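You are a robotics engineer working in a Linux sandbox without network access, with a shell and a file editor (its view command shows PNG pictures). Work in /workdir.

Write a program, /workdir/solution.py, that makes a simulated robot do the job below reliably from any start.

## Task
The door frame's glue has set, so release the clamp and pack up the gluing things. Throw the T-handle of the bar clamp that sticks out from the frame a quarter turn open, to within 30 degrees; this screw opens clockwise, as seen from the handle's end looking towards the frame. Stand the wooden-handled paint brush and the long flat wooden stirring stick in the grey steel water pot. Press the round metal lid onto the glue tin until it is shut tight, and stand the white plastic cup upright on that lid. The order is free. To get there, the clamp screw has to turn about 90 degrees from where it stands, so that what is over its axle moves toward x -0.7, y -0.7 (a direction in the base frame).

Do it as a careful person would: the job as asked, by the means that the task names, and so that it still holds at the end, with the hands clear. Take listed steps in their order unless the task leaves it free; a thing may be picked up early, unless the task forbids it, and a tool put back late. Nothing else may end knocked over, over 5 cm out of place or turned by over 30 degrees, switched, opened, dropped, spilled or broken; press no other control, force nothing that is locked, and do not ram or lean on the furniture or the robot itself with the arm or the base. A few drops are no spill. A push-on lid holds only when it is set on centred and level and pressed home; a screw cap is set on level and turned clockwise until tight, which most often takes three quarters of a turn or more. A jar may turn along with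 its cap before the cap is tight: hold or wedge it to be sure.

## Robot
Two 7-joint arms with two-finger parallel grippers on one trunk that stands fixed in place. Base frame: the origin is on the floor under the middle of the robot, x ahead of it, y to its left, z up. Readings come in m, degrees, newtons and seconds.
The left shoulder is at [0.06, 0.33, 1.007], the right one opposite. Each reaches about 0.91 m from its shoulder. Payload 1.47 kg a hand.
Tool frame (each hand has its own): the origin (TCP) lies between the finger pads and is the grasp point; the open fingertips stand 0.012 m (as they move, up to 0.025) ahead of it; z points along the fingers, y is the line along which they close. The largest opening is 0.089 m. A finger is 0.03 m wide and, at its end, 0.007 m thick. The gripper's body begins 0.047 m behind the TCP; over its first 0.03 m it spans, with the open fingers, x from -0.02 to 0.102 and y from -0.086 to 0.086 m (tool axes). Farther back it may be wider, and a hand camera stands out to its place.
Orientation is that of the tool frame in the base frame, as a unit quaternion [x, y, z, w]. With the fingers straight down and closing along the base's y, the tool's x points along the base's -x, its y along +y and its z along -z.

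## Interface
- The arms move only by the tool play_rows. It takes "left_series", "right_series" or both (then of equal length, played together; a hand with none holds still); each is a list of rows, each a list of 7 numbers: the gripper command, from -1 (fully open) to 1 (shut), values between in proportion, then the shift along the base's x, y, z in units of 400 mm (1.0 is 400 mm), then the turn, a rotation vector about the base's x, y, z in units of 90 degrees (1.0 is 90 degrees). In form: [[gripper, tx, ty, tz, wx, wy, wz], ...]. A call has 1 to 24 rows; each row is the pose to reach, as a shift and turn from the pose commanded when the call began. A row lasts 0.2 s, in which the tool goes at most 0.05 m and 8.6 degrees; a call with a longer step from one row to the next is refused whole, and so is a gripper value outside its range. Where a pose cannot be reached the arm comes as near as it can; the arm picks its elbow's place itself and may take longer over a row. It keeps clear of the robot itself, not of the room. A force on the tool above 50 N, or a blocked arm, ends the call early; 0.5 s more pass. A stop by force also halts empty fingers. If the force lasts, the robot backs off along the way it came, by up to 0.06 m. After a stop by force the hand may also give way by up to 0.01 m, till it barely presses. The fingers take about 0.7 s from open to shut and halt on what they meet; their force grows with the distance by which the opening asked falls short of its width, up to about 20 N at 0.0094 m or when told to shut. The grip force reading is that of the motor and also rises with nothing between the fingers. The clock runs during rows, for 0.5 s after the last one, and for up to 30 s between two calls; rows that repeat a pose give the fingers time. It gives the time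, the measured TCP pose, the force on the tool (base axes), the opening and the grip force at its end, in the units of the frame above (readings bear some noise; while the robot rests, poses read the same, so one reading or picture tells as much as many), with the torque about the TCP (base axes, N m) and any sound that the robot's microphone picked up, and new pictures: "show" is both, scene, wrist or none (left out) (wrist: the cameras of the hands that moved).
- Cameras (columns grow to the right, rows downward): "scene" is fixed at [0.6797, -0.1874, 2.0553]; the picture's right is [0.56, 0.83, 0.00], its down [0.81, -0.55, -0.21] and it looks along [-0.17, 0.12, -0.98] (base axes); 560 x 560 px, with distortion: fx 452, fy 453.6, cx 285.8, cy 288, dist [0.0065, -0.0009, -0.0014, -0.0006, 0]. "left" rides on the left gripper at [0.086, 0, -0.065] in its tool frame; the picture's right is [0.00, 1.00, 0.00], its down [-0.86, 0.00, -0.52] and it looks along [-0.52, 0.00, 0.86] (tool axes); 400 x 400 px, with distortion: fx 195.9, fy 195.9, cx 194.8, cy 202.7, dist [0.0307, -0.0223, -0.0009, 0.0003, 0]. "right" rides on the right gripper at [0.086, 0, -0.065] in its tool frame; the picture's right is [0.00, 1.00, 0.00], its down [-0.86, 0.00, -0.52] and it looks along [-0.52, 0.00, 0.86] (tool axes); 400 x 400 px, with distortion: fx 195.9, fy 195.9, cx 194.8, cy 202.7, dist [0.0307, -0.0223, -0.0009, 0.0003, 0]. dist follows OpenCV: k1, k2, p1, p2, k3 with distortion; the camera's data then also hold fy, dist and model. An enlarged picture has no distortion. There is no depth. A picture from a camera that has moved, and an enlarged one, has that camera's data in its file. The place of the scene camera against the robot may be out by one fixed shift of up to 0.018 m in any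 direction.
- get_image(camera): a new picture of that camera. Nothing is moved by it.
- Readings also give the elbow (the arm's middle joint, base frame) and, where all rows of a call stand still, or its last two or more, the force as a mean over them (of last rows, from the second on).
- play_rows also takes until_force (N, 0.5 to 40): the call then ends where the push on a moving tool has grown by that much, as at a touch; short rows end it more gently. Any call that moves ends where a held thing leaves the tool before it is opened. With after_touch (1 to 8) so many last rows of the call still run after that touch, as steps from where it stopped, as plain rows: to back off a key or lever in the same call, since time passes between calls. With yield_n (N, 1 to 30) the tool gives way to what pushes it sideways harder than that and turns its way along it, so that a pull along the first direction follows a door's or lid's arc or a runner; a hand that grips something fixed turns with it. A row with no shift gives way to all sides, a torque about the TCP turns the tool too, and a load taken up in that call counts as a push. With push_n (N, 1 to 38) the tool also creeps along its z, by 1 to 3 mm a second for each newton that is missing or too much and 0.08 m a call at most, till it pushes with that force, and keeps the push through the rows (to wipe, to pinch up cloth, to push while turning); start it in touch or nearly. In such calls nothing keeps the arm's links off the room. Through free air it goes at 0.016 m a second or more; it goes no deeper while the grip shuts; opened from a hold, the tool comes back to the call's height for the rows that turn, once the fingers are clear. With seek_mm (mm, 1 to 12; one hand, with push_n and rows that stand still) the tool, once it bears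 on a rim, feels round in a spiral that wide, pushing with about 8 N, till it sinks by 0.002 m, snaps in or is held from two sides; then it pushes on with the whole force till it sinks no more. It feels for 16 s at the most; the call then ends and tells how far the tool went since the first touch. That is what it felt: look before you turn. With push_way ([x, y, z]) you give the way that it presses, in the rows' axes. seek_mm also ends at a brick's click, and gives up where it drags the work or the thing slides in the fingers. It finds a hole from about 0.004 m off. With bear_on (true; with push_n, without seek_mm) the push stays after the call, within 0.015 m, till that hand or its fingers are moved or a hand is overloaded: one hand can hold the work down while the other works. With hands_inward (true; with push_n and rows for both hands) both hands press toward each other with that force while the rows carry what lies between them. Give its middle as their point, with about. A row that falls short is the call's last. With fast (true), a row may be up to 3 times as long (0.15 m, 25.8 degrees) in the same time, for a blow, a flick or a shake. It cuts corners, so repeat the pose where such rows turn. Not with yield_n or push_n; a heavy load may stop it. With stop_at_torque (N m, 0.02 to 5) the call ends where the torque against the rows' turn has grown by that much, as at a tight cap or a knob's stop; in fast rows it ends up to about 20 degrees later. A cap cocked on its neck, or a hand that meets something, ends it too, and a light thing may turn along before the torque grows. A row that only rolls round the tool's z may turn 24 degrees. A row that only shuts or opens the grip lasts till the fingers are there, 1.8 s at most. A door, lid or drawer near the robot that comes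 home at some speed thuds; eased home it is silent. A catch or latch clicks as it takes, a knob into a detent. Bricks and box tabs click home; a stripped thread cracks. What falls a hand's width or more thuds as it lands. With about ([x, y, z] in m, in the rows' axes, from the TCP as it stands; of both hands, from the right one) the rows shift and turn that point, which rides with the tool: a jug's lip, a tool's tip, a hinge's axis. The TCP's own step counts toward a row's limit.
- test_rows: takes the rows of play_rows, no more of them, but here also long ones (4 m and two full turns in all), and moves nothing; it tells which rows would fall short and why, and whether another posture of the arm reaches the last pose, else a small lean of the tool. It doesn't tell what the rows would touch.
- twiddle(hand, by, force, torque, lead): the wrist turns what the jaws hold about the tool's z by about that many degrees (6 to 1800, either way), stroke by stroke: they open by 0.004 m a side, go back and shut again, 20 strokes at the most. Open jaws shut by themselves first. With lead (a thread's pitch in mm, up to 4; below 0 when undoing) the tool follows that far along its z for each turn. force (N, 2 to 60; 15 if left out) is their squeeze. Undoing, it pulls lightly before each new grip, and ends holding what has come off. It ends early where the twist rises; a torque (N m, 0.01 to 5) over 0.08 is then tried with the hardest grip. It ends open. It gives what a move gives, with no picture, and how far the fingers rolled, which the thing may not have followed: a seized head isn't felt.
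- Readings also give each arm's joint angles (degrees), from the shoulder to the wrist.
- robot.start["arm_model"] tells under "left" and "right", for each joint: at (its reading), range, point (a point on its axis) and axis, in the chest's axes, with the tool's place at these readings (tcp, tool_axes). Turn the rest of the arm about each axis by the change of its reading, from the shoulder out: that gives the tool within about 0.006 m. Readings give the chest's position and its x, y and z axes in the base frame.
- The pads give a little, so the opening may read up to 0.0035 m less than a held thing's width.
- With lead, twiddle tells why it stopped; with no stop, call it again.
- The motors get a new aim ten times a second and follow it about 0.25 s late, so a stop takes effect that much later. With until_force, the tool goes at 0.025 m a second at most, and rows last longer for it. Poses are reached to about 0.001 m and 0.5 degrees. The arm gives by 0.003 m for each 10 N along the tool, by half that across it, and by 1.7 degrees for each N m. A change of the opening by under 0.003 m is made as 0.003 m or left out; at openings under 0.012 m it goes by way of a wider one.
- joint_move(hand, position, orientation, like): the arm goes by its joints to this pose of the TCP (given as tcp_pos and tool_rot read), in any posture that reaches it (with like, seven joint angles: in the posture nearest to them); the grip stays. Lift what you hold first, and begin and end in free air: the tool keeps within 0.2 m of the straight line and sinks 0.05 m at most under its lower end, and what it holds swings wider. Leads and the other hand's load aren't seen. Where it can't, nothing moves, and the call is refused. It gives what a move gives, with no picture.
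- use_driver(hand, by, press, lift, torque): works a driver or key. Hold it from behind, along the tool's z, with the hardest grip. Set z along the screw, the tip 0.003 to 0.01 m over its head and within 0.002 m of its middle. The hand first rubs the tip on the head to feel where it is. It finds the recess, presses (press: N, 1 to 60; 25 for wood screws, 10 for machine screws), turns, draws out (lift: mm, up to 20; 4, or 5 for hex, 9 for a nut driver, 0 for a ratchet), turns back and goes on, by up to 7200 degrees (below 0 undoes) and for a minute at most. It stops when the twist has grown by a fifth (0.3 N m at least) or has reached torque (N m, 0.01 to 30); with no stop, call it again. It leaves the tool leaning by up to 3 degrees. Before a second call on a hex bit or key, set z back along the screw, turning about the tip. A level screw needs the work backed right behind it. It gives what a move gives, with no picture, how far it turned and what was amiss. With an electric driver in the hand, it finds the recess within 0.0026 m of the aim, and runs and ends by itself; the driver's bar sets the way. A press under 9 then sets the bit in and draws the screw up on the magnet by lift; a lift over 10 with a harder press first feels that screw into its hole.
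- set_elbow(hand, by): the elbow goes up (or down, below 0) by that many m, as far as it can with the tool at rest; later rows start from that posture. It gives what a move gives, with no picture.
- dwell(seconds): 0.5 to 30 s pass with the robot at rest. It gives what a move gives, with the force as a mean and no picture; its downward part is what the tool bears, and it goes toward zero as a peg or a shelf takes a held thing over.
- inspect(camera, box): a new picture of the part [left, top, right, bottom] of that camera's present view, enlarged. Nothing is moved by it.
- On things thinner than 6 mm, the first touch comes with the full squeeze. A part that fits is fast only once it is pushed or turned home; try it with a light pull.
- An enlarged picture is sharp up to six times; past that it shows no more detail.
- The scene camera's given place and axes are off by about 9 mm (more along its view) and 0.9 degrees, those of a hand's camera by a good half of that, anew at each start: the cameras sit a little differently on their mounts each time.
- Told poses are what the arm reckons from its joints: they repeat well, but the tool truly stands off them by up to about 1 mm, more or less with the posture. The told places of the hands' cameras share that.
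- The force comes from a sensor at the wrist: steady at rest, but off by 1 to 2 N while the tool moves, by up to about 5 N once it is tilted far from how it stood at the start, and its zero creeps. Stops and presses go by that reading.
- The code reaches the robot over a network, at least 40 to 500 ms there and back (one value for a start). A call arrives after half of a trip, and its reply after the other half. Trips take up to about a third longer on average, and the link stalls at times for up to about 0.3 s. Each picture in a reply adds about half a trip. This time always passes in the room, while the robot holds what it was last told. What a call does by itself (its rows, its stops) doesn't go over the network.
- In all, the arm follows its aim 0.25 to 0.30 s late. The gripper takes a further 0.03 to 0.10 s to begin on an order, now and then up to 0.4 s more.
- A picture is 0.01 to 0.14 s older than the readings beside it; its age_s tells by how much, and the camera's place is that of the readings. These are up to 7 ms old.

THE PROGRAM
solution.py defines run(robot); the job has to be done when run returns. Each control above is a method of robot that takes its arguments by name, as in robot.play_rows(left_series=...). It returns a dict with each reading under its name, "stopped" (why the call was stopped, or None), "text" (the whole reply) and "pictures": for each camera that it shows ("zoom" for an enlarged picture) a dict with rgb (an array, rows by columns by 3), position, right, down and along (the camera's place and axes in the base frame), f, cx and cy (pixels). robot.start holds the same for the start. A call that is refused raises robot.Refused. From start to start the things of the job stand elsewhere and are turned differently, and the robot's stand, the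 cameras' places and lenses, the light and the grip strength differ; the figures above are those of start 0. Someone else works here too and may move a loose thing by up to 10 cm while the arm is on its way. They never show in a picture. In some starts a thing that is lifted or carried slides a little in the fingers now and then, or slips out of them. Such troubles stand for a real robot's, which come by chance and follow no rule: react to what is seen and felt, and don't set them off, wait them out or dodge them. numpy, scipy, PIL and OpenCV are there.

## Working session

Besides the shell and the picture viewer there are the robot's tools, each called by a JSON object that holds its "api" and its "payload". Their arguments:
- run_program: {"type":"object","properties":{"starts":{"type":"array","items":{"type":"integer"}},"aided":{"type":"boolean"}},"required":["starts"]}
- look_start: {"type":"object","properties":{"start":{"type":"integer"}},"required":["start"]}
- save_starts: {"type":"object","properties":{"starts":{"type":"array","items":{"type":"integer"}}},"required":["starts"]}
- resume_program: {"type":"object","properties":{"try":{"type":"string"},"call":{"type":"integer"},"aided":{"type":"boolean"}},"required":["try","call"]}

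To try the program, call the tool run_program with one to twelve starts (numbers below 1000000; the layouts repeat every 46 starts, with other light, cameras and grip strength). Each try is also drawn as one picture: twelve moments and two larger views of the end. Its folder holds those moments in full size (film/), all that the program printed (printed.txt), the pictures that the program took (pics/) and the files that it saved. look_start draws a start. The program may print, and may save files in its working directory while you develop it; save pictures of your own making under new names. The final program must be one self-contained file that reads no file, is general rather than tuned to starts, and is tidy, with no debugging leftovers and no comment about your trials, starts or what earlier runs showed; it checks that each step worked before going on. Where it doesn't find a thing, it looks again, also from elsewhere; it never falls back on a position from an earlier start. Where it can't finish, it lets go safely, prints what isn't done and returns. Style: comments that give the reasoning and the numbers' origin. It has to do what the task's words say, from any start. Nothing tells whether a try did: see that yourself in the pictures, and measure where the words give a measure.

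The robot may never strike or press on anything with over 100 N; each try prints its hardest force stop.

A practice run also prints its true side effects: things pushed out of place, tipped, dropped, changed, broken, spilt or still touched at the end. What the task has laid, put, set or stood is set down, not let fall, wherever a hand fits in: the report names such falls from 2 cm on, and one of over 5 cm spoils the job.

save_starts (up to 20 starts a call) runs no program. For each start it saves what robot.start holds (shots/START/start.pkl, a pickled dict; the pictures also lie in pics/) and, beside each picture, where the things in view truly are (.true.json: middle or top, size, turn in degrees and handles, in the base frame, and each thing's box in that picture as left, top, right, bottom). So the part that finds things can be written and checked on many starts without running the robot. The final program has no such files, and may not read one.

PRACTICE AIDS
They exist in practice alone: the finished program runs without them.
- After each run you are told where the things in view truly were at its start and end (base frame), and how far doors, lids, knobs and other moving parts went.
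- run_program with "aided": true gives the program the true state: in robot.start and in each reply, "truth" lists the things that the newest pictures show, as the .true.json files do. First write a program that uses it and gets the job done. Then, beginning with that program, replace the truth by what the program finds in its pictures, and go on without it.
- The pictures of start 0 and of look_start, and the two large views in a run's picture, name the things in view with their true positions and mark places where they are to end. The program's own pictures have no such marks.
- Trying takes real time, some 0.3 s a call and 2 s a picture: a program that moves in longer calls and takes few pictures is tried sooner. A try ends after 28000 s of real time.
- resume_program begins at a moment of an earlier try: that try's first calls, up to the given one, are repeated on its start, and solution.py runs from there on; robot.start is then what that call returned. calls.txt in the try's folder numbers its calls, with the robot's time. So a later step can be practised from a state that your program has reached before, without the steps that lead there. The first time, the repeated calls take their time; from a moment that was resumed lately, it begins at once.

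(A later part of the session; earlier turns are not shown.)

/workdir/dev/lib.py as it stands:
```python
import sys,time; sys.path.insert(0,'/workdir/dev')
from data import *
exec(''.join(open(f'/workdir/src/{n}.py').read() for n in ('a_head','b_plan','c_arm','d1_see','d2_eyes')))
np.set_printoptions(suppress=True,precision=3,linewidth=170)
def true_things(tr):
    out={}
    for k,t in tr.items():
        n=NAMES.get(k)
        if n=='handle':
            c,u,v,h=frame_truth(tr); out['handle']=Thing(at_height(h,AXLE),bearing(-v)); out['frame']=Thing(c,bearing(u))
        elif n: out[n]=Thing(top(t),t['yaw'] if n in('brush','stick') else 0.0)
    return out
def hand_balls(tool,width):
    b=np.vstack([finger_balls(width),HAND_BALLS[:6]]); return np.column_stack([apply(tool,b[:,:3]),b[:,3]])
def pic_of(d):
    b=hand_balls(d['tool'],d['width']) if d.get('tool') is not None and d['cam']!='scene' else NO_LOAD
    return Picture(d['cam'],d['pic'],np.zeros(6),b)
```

```bash
cd /workdir; sed -n 520,1030p src/e_job.py
```

```text
        If it does not snap it may be cocked, with one side of its plug on the rim.  It is then
        rubbed round in a small circle, so that the plug drops in, and pressed again.
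        """
        def make_way(lid, azimuth):
            touch = fingertips_at(at_height(lid.place, LID_SHUT), azimuth, 0, DRAG_OPENING)
            return Way([shifted(touch, 0.09 * UP), shifted(touch, 0.03 * UP), touch, shifted(touch, -0.005 * UP)])
        way = self.approach("lid", make_way, product(AZIMUTHS), DRAG_OPENING, touched=("lid", "tin"))
        arm, touch = way.arm, way.poses[2]
        rest = arm.force
        for radius in (0.0, 0.004, 0.007):
            high = self.land(arm, touch, 0.006)
            if radius:
                middle = shifted(touch, (high - 0.0015) * UP)
                arm.push(middle, *(shifted(middle, radius * flat(azimuth)) for azimuth in range(0, 361, 30)), middle)
            self.bear_down(arm, rest)
            arm.push(shifted(touch, 0.007 * UP))
            if self.snapped():
                break
        arm.move(way.poses[0])
        # Cocked or on the rim it stands 2 to 3 mm high; lying low and bearing all that, it was shut already.
        return self.snapped() or high < 0.0008

    def shut_tin(self):
        """Bring the lid onto the tin unless it lies there, centre it and press it home."""
        if self.things["lid"].place[2] < TIN_TOP:
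            self.slide_lid_out()
            self.carry_lid()
            for arm in self.arms:       # what was heard before this was not the lid
                arm.snapped = False
        self.seat_lid()
        if not self.press_lid():
            raise Trouble("the lid did not snap home")
        self.things["lid"] = Thing(at_height(self.things["lid"].place, LID_SHUT))

    # ---------------------------------------------------------------------------------- the cup

    def pick_cup(self, arm, grasp, opening):
        """Take the cup lightly, and lift it a little."""
        if arm.feel(grasp, 2.5):
            raise Trouble("a finger met the cup's rim")
        arm.grip(opening)
        if not arm.holds() or arm.width > 0.08:
            raise Trouble("the fingers missed the cup")
        self.lift(arm, 0.03, FULL_OPEN)
        if self.eyes.moved("lid"):
            self.things["tin"] = Thing(at_height(self.things["lid"].place, TIN_TOP))
            raise Trouble("the tin has been moved")

    def carry_cup_level(self):
        """Carry a standing cup straight to over the lid.

        Gives the rest of the way with the cup's goal as its note, or None if there is no such way.
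        """
        def make_way(cup, azimuth, tilt, swing):
            grasp = hand_pose(cup.place - CUP_HOLD * UP, azimuth, tilt)
            placed = hand_pose(goal.place - CUP_HOLD * UP, azimuth + swing, tilt)
            over, lifted = shifted(placed, 0.025 * UP), shifted(grasp, 0.03 * UP)
            # A stretched arm cannot lift straight up, so a far cup comes nearer as it rises.
            share = 1.0 - 0.2 / max(apart(cup.place, goal.place), 0.2)
            high = shifted(grasp, (over - grasp)[:3, 3] * [share, share, 1.0])
            return Way([backed(grasp, 0.13), backed(grasp, 0.07), grasp, lifted, high, over, placed,
                        backed(placed, 0.08), shifted(backed(placed, 0.1), 0.03 * UP)],
                       ((tilt - 35) / 20) ** 2 + abs(swing) / 120)

        goal = Thing(self.things["lid"].place + CUP_HEIGHT * UP)
        try:
            way = self.approach("cup", make_way, product(AZIMUTHS, (20, 35, 45, 55, 62), range(-120, 121, 30)),
                                FULL_OPEN, touched=("cup",))
        except NoRoute:
            return None
        self.pick_cup(way.arm, way.poses[2], CUP_GRIP)
        way.arm.move(*way.poses[4:6], step=0.025)
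        return replace(way, poses=way.poses[5:], note=goal)

    def spots_for_cup(self):
        """Where the cup could lie on its side in plain view, with room and easy to take, and the costs."""
        arm, frame = self.arms[0], self.things["frame"]
        grid = level_grid(self.eyes.region("cup")[0], np.arange(-0.3, 0.31, 0.03)).reshape(-1, 1, 3)
        grid = grid[self.on_bench(grid + 0.1 * frame.across) & np.isfinite(self.scene.tones_at(grid)).all((1, 2)), 0]
        # An open finger is 0.07 m from the axis; 0.55 m from the shoulder the hand can be turned most freely.
        room = np.min([solid.distance(grid) for solid in self.solids(arm, ("cup", "bench")).values()], 0)
        costs = 60 * np.maximum(0.1 - room, 0) + [10 * abs(apart(place, arm.chain.shoulder) - 0.55) for place in grid]
        return [(costs[number], Thing(grid[number] + CUP_AXIS * UP, azimuth, "fallen"))
                for number in np.argsort(costs)[:8] for azimuth in range(0, 360, 45)]

    def carry_cup_turning(self):
        """Take a cup that has tipped over or is hard to get at, and turn it upright over the lid.

        If it can only be taken so that it cannot be stood up, it goes to a spot where it will lie
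        handier.  Gives the rest of the way, with the cup's goal as its note.
        """
        def ways_down(goals, *style):
            held = np.linalg.inv(cup_grasp(Thing(np.zeros(3)), 0, *style))
            load = np.column_stack([apply(held, np.outer([-0.02, -0.05], UP)), [0.043, 0.037]])
            return [Way([shifted(placed, 0.055 * UP), placed, backed(placed, 0.08),
                         shifted(backed(placed, 0.1), 0.03 * UP)], cost, load, goal)
                    for cost, goal in goals for placed in [cup_grasp(goal, 0, *style)]]

        def make_way(cup, azimuth, *style):
            grasp = cup_grasp(cup, azimuth, *style)
            lean = np.degrees(np.arccos(-grasp[2, 2].clip(-1, 1)))
            return Way([backed(grasp, 0.13), backed(grasp, 0.07), grasp, shifted(grasp, 0.03 * UP)],
                       styles[style][0] + (lean / 30) ** 2 + (4 * grasp[2, 1]) ** 2)

        arm, styles, touched = self.arms[0], {}, ("lid", "tin", "bench")
        on_lid = [(0.0, Thing(self.things["lid"].place + CUP_HEIGHT * UP, azimuth)) for azimuth in AZIMUTHS]
        on_bench = [(8.0 + cost, spot) for cost, spot in self.spots_for_cup()]
        for tilt, roll in product(range(10, 146, 15), (0, 180)):
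            ways = ways_down(on_lid * (tilt < FROM_BASE) + on_bench, tilt, roll)
            for best in self.rate(ways, FULL_OPEN, touched, ("cup",), arm)[:1]:
                styles[tilt, roll] = best.cost, ways
        azimuths = range(-30, 31, 10) if self.things["cup"].state == "fallen" else AZIMUTHS
        way = self.approach("cup", make_way, [(azimuth, *style) for azimuth in azimuths for style in styles],
                            FULL_OPEN, without=("cup",), arm=arm)
        self.pick_cup(arm, way.poses[2], CUP_GRIP - 0.005 * (way.note[1] >= FROM_BASE))
        ways = styles[way.note[1:]][1]
        arm.load = ways[0].load
        self.rise(arm, "cup")
        return self.begin(ways, arm.opening, touched, ("cup",), arm)

    def stack_cup(self):
        """Set the cup down by feel on the middle of the lid."""
        def on_lid(cup):
            return cup.place[2] > TIN_TOP and not cup.state and apart(cup.place, self.things["lid"].place) < 0.02

        if on_lid(self.things["cup"]):
            return
        way = None if self.things["cup"].state else self.carry_cup_level()
        way = way or self.carry_cup_turning()
        arm = way.arm
        self.land(arm, way.poses[1], 0.012, 1.5)
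        arm.taken, arm.load = None, NO_LOAD
        arm.grip(FULL_OPEN)
        self.things["cup"] = way.note
        arm.move(backed(arm.pose, 0.08), step=0.02)
        if not on_lid(self.eyes.look(arm, "cup")):
            raise Trouble("the cup does not yet stand on the middle of the lid")
        arm.move(way.poses[3])

    # -------------------------------------------------------------------------- brush and stick

    def ways_into_pot(self, name, held, nudge=0.0):
        """Ways to stand the held rod in the pot, with the hand on any side and nudged toward that side.

        The first rod is leant away from the hand.  That leaves a gap for the second one, whose
        middle is 12 mm to the hand's side at the rim, and 20 mm at the floor.
        """
        rod, pot, ways = RODS[name], self.things["pot"], []
        sides = AZIMUTHS if self.pot_side is None else self.pot_side + np.arange(-30, 31, 15)
        for side in sides:
            toward = flat(side)

            def tool_at(height, lean, aside=0.0):
                foot = at_height(pot.place, height) + (aside + nudge) * toward
                if self.pot_side is not None:
                    foot += (0.02 - 0.09 * (height - POT_FLOOR)) * flat(self.pot_side)
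                axes = turn(-lean * np.cross(UP, toward)) @ np.column_stack([-UP, np.cross(toward, -UP), toward])
                return pose(foot - rod.half_length * axes[:, 0], axes) @ np.linalg.inv(held)
            leant = tool_at(POT_FLOOR + 0.002, 6.0)
            away = shifted(backed(leant, 0.05), 0.02 * toward)
            ways.append(Way([tool_at(POT_TOP + 0.055, 0, 0.06), tool_at(POT_TOP + 0.035, 0), tool_at(POT_FLOOR, 0),
                             leant, away, shifted(away, 0.04 * toward + 0.03 * UP)],
                            0.0 if self.pot_side is None else abs(side - self.pot_side) / 40,
                            rod_balls(rod, held), side))
        return ways

    def ways_onto_bench(self, name, held, spots):
        """Ways to lay the held rod down at any of the spots, each of which comes with its cost."""
        rod, ways = RODS[name], []
        for cost, spot in spots:
            laid = rod.lying(spot) @ np.linalg.inv(held)
            ways.append(Way([shifted(laid, 0.11 * UP), laid, shifted(laid, 0.07 * UP)], cost, rod_balls(rod, held)))
        return ways

    def rod_styles(self, name, spots=None):
        """The grasps (end, place on the rod, width, pitch) in which it can be stood in the pot, and their costs.

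        With spots given, the grasps in which it can be laid down at one of them.
        """
        rod, styles = RODS[name], {}
        grips = [(1, rank, grip) for rank, grip in enumerate(rod.grips)]
        grips += [(end, 0, grip) for end in (1, -1) for grip in rod.balanced if spots]
        for (end, rank, grip), pitch in product(grips, (55, 45, 30, 15, 0) if spots else (45, 30, 15, 0)):
            style = end, *grip, pitch
            grasp, frame = rod_grasp(rod, self.things[name], *style)
            held = np.linalg.inv(grasp) @ frame
            ways = self.ways_onto_bench(name, held, spots) if spots else self.ways_into_pot(name, held)
            touched = ("bench",) if spots else ("pot", "bench", "brush")
            for best in self.rate(ways, opening_for([style]), touched, (name,), self.arms[0])[:1]:
                for each in (1, -1) if rod.either_end else (end,):
                    styles[(each, *grip, pitch)] = best.cost + 0.5 * rank + ((pitch - 30) / 30) ** 2
        if not styles and not spots:
            raise NoRoute(f"no way to stand the {name} in the pot")
        return styles

    def way_to_rod(self, name, thing, style, cost):
        grasp = rod_grasp(RODS[name], thing, *style)[0]
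        inward = unit(at_height(self.arms[0].chain.shoulder - thing.place, 0.0))
        # The fingers find their height by touch, which they cannot do where the rod sticks out over an edge.
        tips = backed(grasp, -tip_ahead(style[2]))[:3, 3]
        cost += HOPELESS * (self.eyes.support(tips, name) < tips[2] - 0.03)
        return Way([shifted(grasp, 0.11 * UP + 0.03 * inward), shifted(grasp, 0.04 * UP), grasp], cost)

    def strains(self, name, styles, things):
        """For each way that the rod might lie, what its best grasp would cost over an easy one."""
        easy, result = min(styles.values()), np.full(len(things), HOPELESS)
        ways = [replace(self.way_to_rod(name, thing, style, cost - easy), note=number)
                for number, thing in enumerate(things) for style, cost in styles.items()]
        touched = {solid for thing in things for solid in ground(thing)}
        for way in reversed(self.rate(ways, opening_for(styles), touched, (name,), self.arms[0])):
            result[way.note] = way.cost
        return result

    def gaps(self, name, lines, without=()):
        """How far the rod would be from each other thing, if it lay on each of these lines."""
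        solids = self.solids(self.arms[0], (name, "bench", *without)).values()
        return np.array([solid.distance(lines).min(-1) for solid in solids]) - RODS[name].half_width

    def on_bench(self, lines):
        """Whether all of a line lies safely inside the bench's front edge."""
        frame = self.things["frame"]
        return ((lines - frame.place) @ frame.across).max(-1) < -0.01

    def free_spots(self, name, styles):
        """Where the rod could lie in plain view with room around it and be easy to take, and the costs."""
        thing, shoulder = self.things[name], self.arms[0].chain.shoulder
        grid = level_grid(self.eyes.region(name)[0], np.arange(-0.3, 0.31, 0.05)).reshape(-1, 3)
        # Between 0.35 and 0.7 m from the shoulder the hand can be turned most freely.
        spots = [Thing(place + THICKNESS[name] * UP, azimuth) for place in grid
                 if 0.35 < apart(place, shoulder) < 0.7 for azimuth in range(0, 360, 30)]
        lines = np.array([RODS[name].line(spot) for spot in spots])
        gaps = self.gaps(name, lines).min(0)
        free = (gaps > 0.02) & self.on_bench(lines) & np.isfinite(self.scene.tones_at(lines)).all((1, 2))
        costs = 20 * np.maximum(0.07 - gaps, 0) + [3 * apart(spot.place, thing.place) for spot in spots]
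        numbers = sorted(np.flatnonzero(free), key=lambda number: costs[number])[:150]
        strains = self.strains(name, styles, [spots[number] for number in numbers])
        return sorted(((costs[number] + strain, spots[number]) for number, strain in zip(numbers, strains)
                       if strain < AWKWARD - 1), key=lambda each: each[0])[:30]

    def lift_rod(self, arm, name, held, opening):
        """Lift the gripped rod clear of the things around it."""
        self.before[name] = self.scene
        self.lift(arm, 0.04, opening)
        arm.load = rod_balls(RODS[name], held)
        self.rise(arm, name)

    def lower_rod(self, arm, name, ways):
        """Carry the rod along the best of the ways till it rests on the bench, at its second pose."""
        way = self.begin(ways, arm.opening, ("bench",), (name,), arm)
        arm.move(shifted(way.poses[1], 0.025 * UP), step=0.02)
        arm.feel(shifted(way.poses[1], -0.006 * UP), 3.0)
        arm.taken, arm.load = None, NO_LOAD
        return way

    def lay_rod_anew(self, name, styles, spots):
        """Take the rod in one of these grasps, and lay it down at one of the spots."""
        arm, (held, _) = self.arms[0], self.pick_rod(name, styles)
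        way = self.lower_rod(arm, name, self.ways_onto_bench(name, held, spots))
        arm.grip(opening_for(styles))
        arm.move(way.poses[2], step=0.02)
        self.survey()

    def drag_rod(self, name, styles, strain):
        """Drag the rod to where it is easier to take than with this strain; tells whether there was a way."""
        rod, thing, shoulder, options = RODS[name], self.things[name], self.arms[0].chain.shoulder, []
        shifts = [length * flat(azimuth) for azimuth, length in product(range(0, 360, 30), (0.05, 0.1))]
        moved = [replace(thing, place=thing.place + shift) for shift in shifts]
        for shift, then in zip(shifts, self.strains(name, styles, moved)):
            swept = rod.line(thing) + np.linspace(0, 1, 9)[:, None, None] * shift
            gaps, firm = self.gaps(name, swept), self.gaps(name, swept, RODS)     # the other rod may give way
            if firm.min() > min(0.015, firm[:, 0].min() - 0.002) and self.on_bench(swept[-1]):
                nearer = apart(thing.place, shoulder) - apart(thing.place + shift, shoulder)
                # A pushed rod may also turn, which swings its ends by up to 5 cm.
                closing = (gaps[:, 0].clip(max=0.05) - gaps.min(1)).max()
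                options.append((then + 5 * np.linalg.norm(shift) - 8 * nearer + 40 * max(closing, 0.0), shift))
        options = sorted((each for each in options if each[0] < strain), key=lambda each: each[0])[:12]

        def presses(seen, places):
            if apart(seen.place, thing.place) > 0.02:
                raise Trouble(f"the {name} has been moved")
            return [(seen.place + along * seen.along, shift, 0.002, cost + 4.0)
                    for (cost, shift), along in product(options, places)]

        def at_middle(seen):
            # Sweeping it squarely from behind is surest.  Where there is no room for that, it is pressed on.
            result = presses(seen, [0.0])
            for cost, shift in options:
                side = np.sign(shift @ thing.across) * thing.across
                if unit(shift) @ side > 0.45:
                    behind = at_height(seen.place, BENCH) - (rod.half_width + FINGER_HALF + 0.005) * side
                    result.append((behind, shift + 0.007 * side, -0.002, cost + 4.0 * (1 - unit(shift) @ side)))
            return result

        def at_ends(seen):      # all that can be reached of a rod that lies very far out
            return presses(seen, (0.03 - rod.half_length, rod.half_length - 0.03))

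        # With the fingertips side by side along the rod, it does not spin.  Turned by 45 degrees from
        # that they still bear on the stick, and the brush is wide enough for any direction.
        for strokes, skew in ((at_middle, 15), (at_ends, 45)):
            with suppress(NoRoute):
                self.drag(name, strokes, [azimuth for azimuth in range(-180, 180, 15)
                                          if name == "brush" or abs(abs(azimuth) - 90) <= skew])
                return True
        return False

    def lay_brush_flat(self):
        """Nudge a brush that stands on its narrow side over, toward the side that has more room.

        The fingertips pass 33 mm over the bench at the ferrule; the brush tips after 11 mm, and
        comes to lie about 34 mm aside.  Where they have no room there, bristles or handle will do.
        """
        places = ((0.03, 0.033, 0.0), (0.085, 0.033, 2.0), (-0.075, 0.014, 5.0))    # along it, height, cost

        def strokes(brush):
            result = []
            for side, (along, height, cost) in product((brush.across, -brush.across), places):
                fallen = RODS["brush"].line(brush) + 0.034 * side
                behind = at_height(brush.place, BENCH) + along * brush.along - (FINGER_HALF + 0.016) * side
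                cost += 100 * max(0.03 - self.gaps("brush", fallen).min(), 0.0) + 5 * (not self.on_bench(fallen))
                result.append((behind, 0.034 * side, -height, cost))
            return result
        self.drag("brush", strokes, range(0, 360, 15))

    def lay_stick_flat(self, arm, styles):
        """Roll the hand that has gripped the stick on its edge, and let go.

        Where the hand has no room or reach for that, it first carries the stick to a free spot.
        """
        stick, solids = self.things["stick"], self.solids(arm, ("stick",))
        ways = rate_ways(arm, ways_to_roll(arm.pose, stick), solids, 0.02, ground(stick), arm.posture)
        if ways:
            way = ways[0]
        else:
            held = np.linalg.inv(arm.pose) @ stick.pose
            ways = [Way([shifted(way.poses[0], 0.11 * UP), *way.poses], cost + way.cost, rod_balls(RODS["stick"], held))
                    for cost, spot in self.free_spots("stick", styles)
                    for way in ways_to_roll(spot.pose @ np.linalg.inv(held), spot)]
            self.lift_rod(arm, "stick", held, opening_for(styles))
            way = self.lower_rod(arm, "stick", ways)
        arm.move(*way.poses[-3:-1], step=0.01)
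        arm.grip(0.02)
        arm.move(way.poses[-1], step=0.005)

    def ready_rod(self, name):
        """See to a rod that lies too far out, the wrong way round or too close to other things.

        Gives the grasps in which it can be stood in the pot.
        """
        if name == "brush" and self.things[name].state:
            self.lay_brush_flat()
        styles = self.rod_styles(name)
        for _ in range(4):
            lying = [self.things[name]]
            strain = self.strains(name, styles, lying)[0]
            if strain < AWKWARD:
                break
            spots = self.free_spots(name, styles)
            others = spots and self.rod_styles(name, spots)
            if others and self.strains(name, others, lying)[0] < strain - 1:
                self.lay_rod_anew(name, others, spots)
            elif not self.drag_rod(name, others or styles, strain):
                break
        return styles

    def pick_rod(self, name, styles):
        """Pick the rod up in one of these grasps; gives its pose in the hand, and the grasp's end."""
        rod, arm, opening = RODS[name], self.arms[0], opening_for(styles)
        way = self.approach(name, lambda thing, *style: self.way_to_rod(name, thing, style, styles[style]),
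                            styles, opening, (name, *ground(self.things[name])), arm=arm)
        # The tips advance as they shut: by 2 mm on a narrow grip, and by so much more on a wide one.
        advance = max(tip_ahead(way.note[2]) - tip_ahead(opening) - 0.002, 0.0)
        self.land(arm, shifted(way.poses[2], -advance * UP), 0.005)
        arm.move(shifted(arm.pose, (0.0015 + advance) * UP))
        arm.grip(0.0)
        if not rod.thinnest < arm.width < opening - 0.014:
            raise Trouble(f"the fingers missed the {name}")
        if arm.width < 0.013:       # held so, the camera could not tell from its face how it hangs
            self.lay_stick_flat(arm, styles)
            raise Trouble("the stick stood on its edge and had to be turned over")
        held = np.linalg.inv(arm.pose) @ rod_grasp(rod, self.things[name], *way.note)[1]
        held[1, 3] = 0.0        # the fingers have centred it
        self.lift_rod(arm, name, held, opening)
        return held, way.note[0]

    def stand_in_pot(self, name):
        """Pick the rod up, lower it by feel to the pot's floor, lean it on the rim and let go."""
        if name == "brush" and not {"stick"} & (self.done | self.unseen):
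            # Once the brush stands, it may bar the way to a stick that lies far out.
            self.ready_rod("stick")
        rod, arm, (held, end) = RODS[name], self.arms[0], self.pick_rod(name, self.ready_rod(name))
        # A rod that has pivoted unseen between the pads misses toward the hand, or away from it.
        for nudge in (0.0, -0.009, 0.009, -0.018, 0.0):
            held = self.eyes.in_hand(arm, name, held, end)
            arm.load = rod_balls(rod, held)
            way = self.begin(self.ways_into_pot(name, held), arm.opening, ("pot", "bench", "brush"), (name,), arm)
            if self.eyes.moved("pot"):
                continue
            held = self.eyes.in_hand(arm, name, held, end)
            poses = next(each for each in self.ways_into_pot(name, held, nudge) if each.note == way.note).poses
            arm.move(poses[1], step=0.02)
            arm.feel(shifted(poses[2], -0.035 * UP), 1.5)
            if 0.005 < arm.place[2] - poses[2][2, 3] < 0.06:        # well under the rim: ease the other rod aside
                arm.feel(shifted(poses[2], -0.004 * UP), 3.0)
            high = arm.place[2] - poses[2][2, 3]
            # The bench feels like the pot's floor, so it is seen to that the rod has not been turned aside.
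            foot = apply(arm.pose @ self.eyes.in_hand(arm, name, held, end), np.array([[rod.half_length, 0, 0]]))[0]
            inside = apart(foot, self.things["pot"].place) < POT_RADIUS + 0.005 and not self.eyes.moved("pot")
            # 3 cm short of the floor its foot is still 6 cm deep in the pot; it is wedged by the other rod.
            if inside and high < 0.03:
                break
            arm.move(poses[1], poses[0], step=0.02)
        else:
            raise Trouble(f"the {name} does not go down into the pot")
        arm.feel(shifted(poses[3], (arm.pose - poses[2])[:3, 3]), 1.5)
        arm.taken, arm.load = None, NO_LOAD
        arm.grip(0.045)
        self.done.add(name)
        self.pot_side = way.note if self.pot_side is None else self.pot_side
        self.things[name] = Thing(self.things["pot"].place, way.note)
        arm.move(*poses[4:], step=0.02)

    # ------------------------------------------------------------------------- all of the steps

    def withdraw(self, arm):
        """Draw the hand back from whatever it is at: along the fingers, then up, as far as the arm can."""
        for goal in (backed(arm.pose, 0.05), shifted(backed(arm.pose, 0.06), 0.07 * UP)):
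            with suppress(Trouble):
                arm.move(goal, step=0.02)

    def put_back(self, arm):
        """Set what is still in the hand down where it was taken from, and let go."""
        way = arm.taken
        try:
            arm.grip(arm.opening)       # fingers that have just lost their hold may still be shutting
            if arm.holds():
                if np.abs(arm.pose - way.poses[0]).max() > 0.1:     # it has been carried off or turned
                    with suppress(Trouble):     # a stretched arm rises as far as it can
                        arm.move(shifted(arm.pose, np.clip(1.12 - arm.place[2], 0.0, 0.13) * UP), step=0.02)
                    arm.travel(way.posture, self.solids(arm, RODS), way.poses[0])
                arm.move(way.poses[0], step=0.02)
                arm.feel(shifted(way.poses[1], -0.005 * UP), 2.0)
        except Trouble as trouble:
            print(f"  could not put it back: {trouble}")
        arm.taken, arm.load = None, NO_LOAD
        arm.grip(way.note)

    def let_go(self):
        """Leave the hands empty and clear of whatever they were at."""
        for arm in self.arms:
            if arm.taken:
                self.put_back(arm)
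            if not arm.parked:
                if arm.holds():
                    arm.grip(min(arm.width + 0.015, FULL_OPEN))
                self.withdraw(arm)

    def attempt(self, name, *actions):
        """Do the actions; after trouble, tell of it and get the hands clear.  Tells whether all went well."""
        self.begun = []
        try:
            for action in actions:
                action()
            return True
        except self.mishaps as trouble:
            print(f"{name}: {trouble}")
        self.failed += self.begun[-1:]
        try:
            self.let_go()
        except self.mishaps as trouble:
            print(f"{name}: while drawing back: {trouble}")
        return False

    def work(self):
        """Take the first step that is open and can be done, look the bench over, and so on."""
        steps = {"handle": (self.open_clamp, ()), "lid": (self.shut_tin, ("tin",)), "cup": (self.stack_cup, ("lid",)),
                 "brush": (lambda: self.stand_in_pot("brush"), ("pot",)),
                 "stick": (lambda: self.stand_in_pot("stick"), ("pot",))}
        tries = dict.fromkeys(steps, 0)
        if not any(self.attempt("looking round", self.survey, self.calibrate) for _ in range(3)):
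            return
        while True:
            ready = [name for name, (_, needs) in steps.items()
                     if name not in self.done and tries[name] < TRIES and (name != "cup" or "lid" in self.done)
                     and {name, *needs} <= set(self.things) - self.unseen]
            if not ready:
                return
            name = ready[0]
            tries[name] += 1
            if self.attempt(name, steps[name][0]):
                self.done.add(name)
            if not any(self.attempt("looking round", self.survey) for _ in range(3)):
                return


def run(robot):
    """Do the job, and tell of whatever is left undone."""
    job = Job(robot)
    job.work()
    for name, step in STEPS.items():
        if name not in job.done:
            print(f"Not done: {step}.")
        elif name in job.unseen:
            print(f"Done, but not seen to hold at the end: {step}.")
```

```bash
cd /workdir; cat runs/063_start588/log.txt | tail -60; ls runs/063_start588/pics | tail -20
```

```text
    held stick same prior [ 0.7185 -0.3669  0.914 ] new [ 0.7185 -0.3669  0.914 ] true [0.719, -0.366, 0.914] w 0.0187
  #393(392) MOVED stirring stick [ 0.719 -0.366  0.914] -> [ 0.668 -0.363  0.804] rel [ 0.05  -0.     0.059] -> [ 0.015 -0.057  0.146] tilt 0 yaw 124.0 w 0.0528
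DROP stick hand [ 0.65 -0.31  0.95] -> [0.668, -0.363, 0.804] 0 124.0
stick: test drop
  #399 play_rows ['right hand out of reach, approached as far as the arm can: row 2 (row 2: the arm is stretched; short by 0.019 m and 0.0 degrees)']
    #403 scene cup err 0.8 0.5 0.0 az 0.0 s 0.78
    #406 scene pot err -0.9 0.0 0.0 az 0.0 s 0.79
    stands brush True
    #409 scene brush not seen
    stands stick True(na) False
    #410 scene stick err 2.7 0.2 0.0 az -0.1 s 0.93
survey ['brush', 'cup', 'handle', 'lid'] []
    begin side  right (1, -0.07, 0.02, 15) 3.57 off 2
    #415 right stick err 3.9 0.7 0.0 az -0.2 s 0.99
    #417 right stick err 1.6 0.9 0.0 az -0.2 s 0.98
    held stick same prior [ 0.6364 -0.3613  0.9141] new [ 0.6364 -0.3613  0.9141] true [0.637, -0.363, 0.914] w 0.0205
  #427(426) MOVED stirring stick [ 0.637 -0.363  0.914] -> [ 0.676 -0.399  0.804] rel [ 0.062 -0.     0.042] -> [0.065 0.021 0.228] tilt 180 yaw 114.0 w 0.0532
DROP stick hand [ 0.67 -0.46  1.03] -> [0.676, -0.399, 0.804] 180 114.0
stick: test drop
  #433 play_rows ['right hand out of reach, approached as far as the arm can: row 3 (row 3: the arm is stretched; short by 0.018 m and 0.0 degrees)']
    #437 scene cup err 0.8 0.5 0.0 az 0.0 s 0.78
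    #440 scene pot err -0.9 0.1 0.0 az 0.0 s 0.79
    stands brush True
    #443 scene brush not seen
    stands stick True(na) False
    #444 scene stick err 1.7 1.0 0.0 az 0.2 s 0.93
survey ['brush', 'cup', 'handle', 'lid'] []
    begin side  right (-1, -0.07, 0.02, 30) 2.59 off 5
    #449 right stick err 1.4 -0.1 0.0 az 0.3 s 0.98
    #451 right stick err -0.7 0.0 0.0 az 0.3 s 0.99
    held stick same prior [ 0.6467 -0.4003  0.9143] new [ 0.6467 -0.4003  0.9143] true [0.646, -0.399, 0.914] w 0.0187
  #461(460) MOVED stirring stick [ 0.646 -0.399  0.914] -> [ 0.656 -0.435  0.804] rel [0.05  0.    0.059] -> [-0.061  0.072  0.127] tilt 0 yaw 114.0 w 0.0528
DROP stick hand [ 0.68 -0.39  0.95] -> [0.656, -0.435, 0.804] 0 114.0
stick: test drop
    #472 scene cup err 0.8 0.5 0.0 az 0.0 s 0.78
    #475 scene pot err -0.9 0.0 0.0 az 0.0 s 0.79
    stands brush True
    #478 scene brush not seen
    stands stick True(na) False
    #479 scene stick err 1.1 0.4 0.0 az 0.4 s 0.90
survey ['brush', 'cup', 'handle', 'lid'] []
    begin side  right (-1, -0.07, 0.02, 30) 1.75 off 2
    #484 right stick err 0.8 -0.1 0.0 az 0.2 s 0.99
    #486 right stick err -0.4 0.2 0.0 az 0.2 s 0.99
  #492(491) MOVED stirring stick [ 0.656 -0.435  0.804] -> [ 0.656 -0.435  0.841] rel [0.051 0.001 0.059] -> [0.05  0.    0.062] tilt 2 yaw 114.0 w 0.0187
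    held stick changed prior [ 0.6564 -0.4353  0.9144] new [ 0.6551 -0.4334  0.911 ] true [0.656, -0.435, 0.911] w 0.0187
  #498(497) MOVED stirring stick [ 0.617 -0.409  0.961] -> [ 0.598 -0.386  0.986] rel [ 0.05  -0.     0.061] -> [ 0.049 -0.     0.066] tilt 61 yaw 175.0 w 0.0187
    begin side  right 100 0.78 off 8
    #509 scene pot not seen
    held stick changed prior [ 0.5036 -0.4467  1.1014] new [ 0.503  -0.4499  1.0984] true [0.504, -0.45, 1.098] w 0.0187
    held stick same prior [ 0.5132 -0.5055  0.955 ] new [ 0.5132 -0.5055  0.955 ] true [0.514, -0.505, 0.955] w 0.0187
    #517 scene pot not seen
  #519(518) MOVED stirring stick [ 0.517 -0.521  0.957] -> [ 0.537 -0.552  0.935] rel [0.049 0.    0.065] -> [0.042 0.015 0.105] tilt 58 yaw -63.0 w 0.0449
    #525 scene cup err 0.8 0.5 0.0 az 0.0 s 0.78
    #528 scene pot err -0.7 0.7 0.0 az 0.0 s 0.77
    stands brush True
    #531 scene brush not seen
    stands stick True
    #534 scene stick not seen
survey ['brush', 'cup', 'handle', 'lid', 'stick'] []
570_zoom.json
570_zoom.png
571_zoom.json
571_zoom.png
572_zoom.json
572_zoom.png
573_zoom.json
573_zoom.png
574_zoom.json
574_zoom.png
575_zoom.json
575_zoom.png
576_zoom.json
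576_zoom.png
577_zoom.json
577_zoom.png
578_zoom.json
578_zoom.png
579_zoom.json
579_zoom.png
```

```bash
cd /workdir; grep -n "brush" runs/063_start588/log.txt | head -80 | cut -c1-200; ls runs/063_start588/pics | grep scene.png | tr '\n' ' '
```

```text
7:    #13 scene brush err -10.0 -5.5 0.0 az 0.6 s 0.86
41:    #49 scene brush err 0.1 1.0 0.0 az -0.1 s 0.86
52:    #74 scene brush err 0.1 1.1 0.0 az -0.0 s 0.86
80:    #158 scene brush err 0.1 1.0 0.0 az -0.1 s 0.87
92:    #181 scene brush err 0.1 1.0 0.0 az -0.0 s 0.87
101:    #207 scene brush err 0.1 1.0 0.0 az -0.1 s 0.85
111:    #225 right brush err 0.1 1.0 0.0 az 0.5 s 0.90
112:    #227 right brush err -0.3 1.1 0.0 az 0.4 s 0.83
113:    held brush same prior [ 0.6248 -0.2947  0.9179] new [ 0.6248 -0.2947  0.9179] true [0.625, -0.295, 0.918] w 0.0288
114:  #237(236) MOVED paint brush [ 0.625 -0.295  0.917] -> [ 0.47  -0.348  0.808] rel [0.044 0.    0.05 ] -> [ 0.018 -0.014  0.219] tilt 0 yaw 29.0 w 0.0532
116:DROP brush hand [ 0.42 -0.38  1.02] -> [0.47, -0.348, 0.808] 0 29.0
117:brush: test drop
120:    stands brush True(na) False
121:    #249 scene brush err -0.9 1.0 0.0 az -0.2 s 0.86
125:    #254 right brush err 0.1 1.2 0.0 az 0.1 s 0.93
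126:    #256 right brush err 0.0 0.8 0.0 az 0.1 s 0.88
127:    held brush same prior [ 0.4697 -0.3466  0.9184] new [ 0.4697 -0.3466  0.9184] true [0.47, -0.347, 0.918] w 0.026
128:  #266(265) MOVED paint brush [ 0.47  -0.347  0.918] -> [ 0.49  -0.366  0.808] rel [0.04  0.001 0.032] -> [-0.016 -0.038  0.181] tilt 0 yaw 26.0 w 0.0537
129:DROP brush hand [ 0.47 -0.37  0.99] -> [0.49, -0.366, 0.808] 0 26.0
130:brush: test drop
133:    stands brush True(na) False
134:    #280 scene brush err -1.1 1.2 0.0 az -0.6 s 0.86
138:    #285 right brush err 0.0 0.8 0.0 az -0.4 s 0.95
139:    #287 right brush err -0.3 0.7 0.0 az -0.4 s 0.86
140:    held brush same prior [ 0.4895 -0.3658  0.9185] new [ 0.4895 -0.3658  0.9185] true [0.49, -0.366, 0.918] w 0.026
142:  #297(296) MOVED paint brush [ 0.49  -0.366  0.918] -> [ 0.467 -0.468  0.81 ] rel [0.04  0.    0.032] -> [ 0.016 -0.03   0.21 ] tilt 178 yaw 69.0 w 0.0537
143:DROP brush hand [ 0.45 -0.43  1.02] -> [0.467, -0.468, 0.81] 178 69.0
144:brush: test drop
147:    stands brush True(na) True
148:    #311 scene brush err -0.3 1.7 -6.0 az -0.1 s 0.82
151:RELAY brush
153:    #318 right brush err 0.4 0.3 -6.0 az 0.5 s 0.82
154:    #320 right brush err 0.1 0.7 -6.0 az 0.2 s 0.83
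155:  #329(328) MOVED paint brush [ 0.466 -0.468  0.92 ] -> [ 0.515 -0.388  0.856] rel [0.016 0.    0.041] -> [-0.068  0.059  0.153] tilt 151 yaw 91.0 w 0.0532
156:DROP brush hand [ 0.54 -0.36  1.03] -> [0.515, -0.388, 0.856] 151 91.0
157:brush: test drop
160:    stands brush True(na) True
161:    #345 scene brush not seen
163:    #352 right brush not seen
165:    #357 right brush not seen
167:    #362 right brush not seen
169:    #366 right brush not seen
171:    #371 right brush not seen
173:    #376 right brush not seen
175:survey ['brush', 'cup', 'handle', 'lid'] []
186:    stands brush True
187:    #409 scene brush not seen
190:survey ['brush', 'cup', 'handle', 'lid'] []
201:    stands brush True
202:    #443 scene brush not seen
205:survey ['brush', 'cup', 'handle', 'lid'] []
215:    stands brush True
216:    #478 scene brush not seen
219:survey ['brush', 'cup', 'handle', 'lid'] []
234:    stands brush True
235:    #531 scene brush not seen
238:survey ['brush', 'cup', 'handle', 'lid', 'stick'] []
000_scene.png 009_scene.png 051_scene.png 053_scene.png 068_scene.png 077_scene.png 083_scene.png 113_scene.png 115_scene.png 181_scene.png 207_scene.png 224_scene.png 236_scene.png 281_scene.png 312_scene.png 344_scene.png 378_scene.png 444_scene.png 479_scene.png 515_scene.png 550_scene.png 560_scene.png 569_scene.png 
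```

```bash
cd /workdir; cat /tmp/m.py; python3 /tmp/m.py 063_start588 312_scene 344_scene 378_scene 569_scene; cat dev/t41.py
```

```text
import sys,cv2,numpy as np
d=sys.argv[1]; tiles=[]
for n in sys.argv[2:]:
    im=cv2.resize(cv2.imread('/workdir/runs/%s/pics/%s.png'%(d,n)),(400,400)); cv2.putText(im,n,(5,20),0,0.6,(0,0,255),2); tiles.append(im)
while len(tiles)%4: tiles.append(0*tiles[0])
cv2.imwrite('/workdir/viz/a.png',np.vstack([np.hstack(tiles[i:i+4]) for i in range(0,len(tiles),4)]))
import sys; sys.path.insert(0,'/workdir/dev')
from lib import *
import pickle
from multiprocessing import Pool
NM={'brush':'paint brush','stick':'stirring stick'}
def signs_of(e,name,before,after,potplace):
    length=2*SHAPES[name].extent
    styles=np.array(list(product(range(0,360,4),range(3,31,3))))
    outward=np.array([flat(a) for a in styles[:,0]])[:,None]; lean=np.radians(styles[:,1])[:,None,None]
    bench=np.nanmedian(after.plan(e.region('pot')[0],20,0.01),(0,1))
    def S(runs,aside=0.0):
        pts=potplace+0.026*outward+runs[:,None]*(np.sin(lean)*outward+np.cos(lean)*UP)+aside*np.cross(UP,outward)
        t=after.tones_at(pts)
        return np.nan_to_num(np.minimum(strength(WOOD,t-bench),strength(EITHER,t-before.tones_at(pts)))).clip(0,1).mean(1)
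    top=length-THICKNESS['pot']
    old=S(top-np.linspace(0.02,0.08,9)); whole=S(np.linspace(0.0,top-0.02,12)); beyond=S(top+np.linspace(0.04,0.1,7))
    return old.max(),whole.max(),(whole-beyond).max(),(old-beyond).max(),np.minimum(old,whole).max()
def one(a):
    name,inpot,fb,fa=a; b,x=pickle.load(open(fb,'rb')),pickle.load(open(fa,'rb'))
    e=Eyes(None,[]); e.things.update({k:Thing(np.array(p),az) for k,(p,az) in x['things'].items()})
    if 'pot' not in e.things: return []
    B,A=Picture('scene',b['pic'],b['mounts']['scene']),Picture('scene',x['pic'],x['mounts']['scene'])
    if inpot: return [(name,'pos',fa,signs_of(e,name,B,A,e.things['pot'].place))]
    t=x['all'][NM[name]]; c=np.array(t['centre']); rng=np.random.default_rng(1); out=[(name,'neg',fa,signs_of(e,name,B,A,e.things['pot'].place))]
    H=SHAPES[name].extent
    while len(out)<25:
        u,v=rng.uniform(-H-.1,H+.1),rng.uniform(-.12,.12)
        if np.hypot(max(abs(u)-H,0),v)<0.045: continue
        out.append((name,'hyp',fa,signs_of(e,name,B,A,at_height(c+u*flat(t['yaw'])+v*flat(t['yaw']+90),POT_TOP))))
    return out
if __name__=='__main__':
    with Pool(8) as p: R=sum(p.map(one,pickle.load(open('/tmp/stands.pkl','rb'))),[])
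    pickle.dump(R,open('/tmp/standsR.pkl','wb'))
    for name in NM:
        for kind in('pos','neg','hyp'):
            v=np.array([r[3] for r in R if r[:2]==(name,kind)])
            print(name,kind,len(v)); print(np.percentile(v,[0,1,2,5,10,50] if kind=='pos' else [50,75,90,95,99,100],axis=0).T)
```

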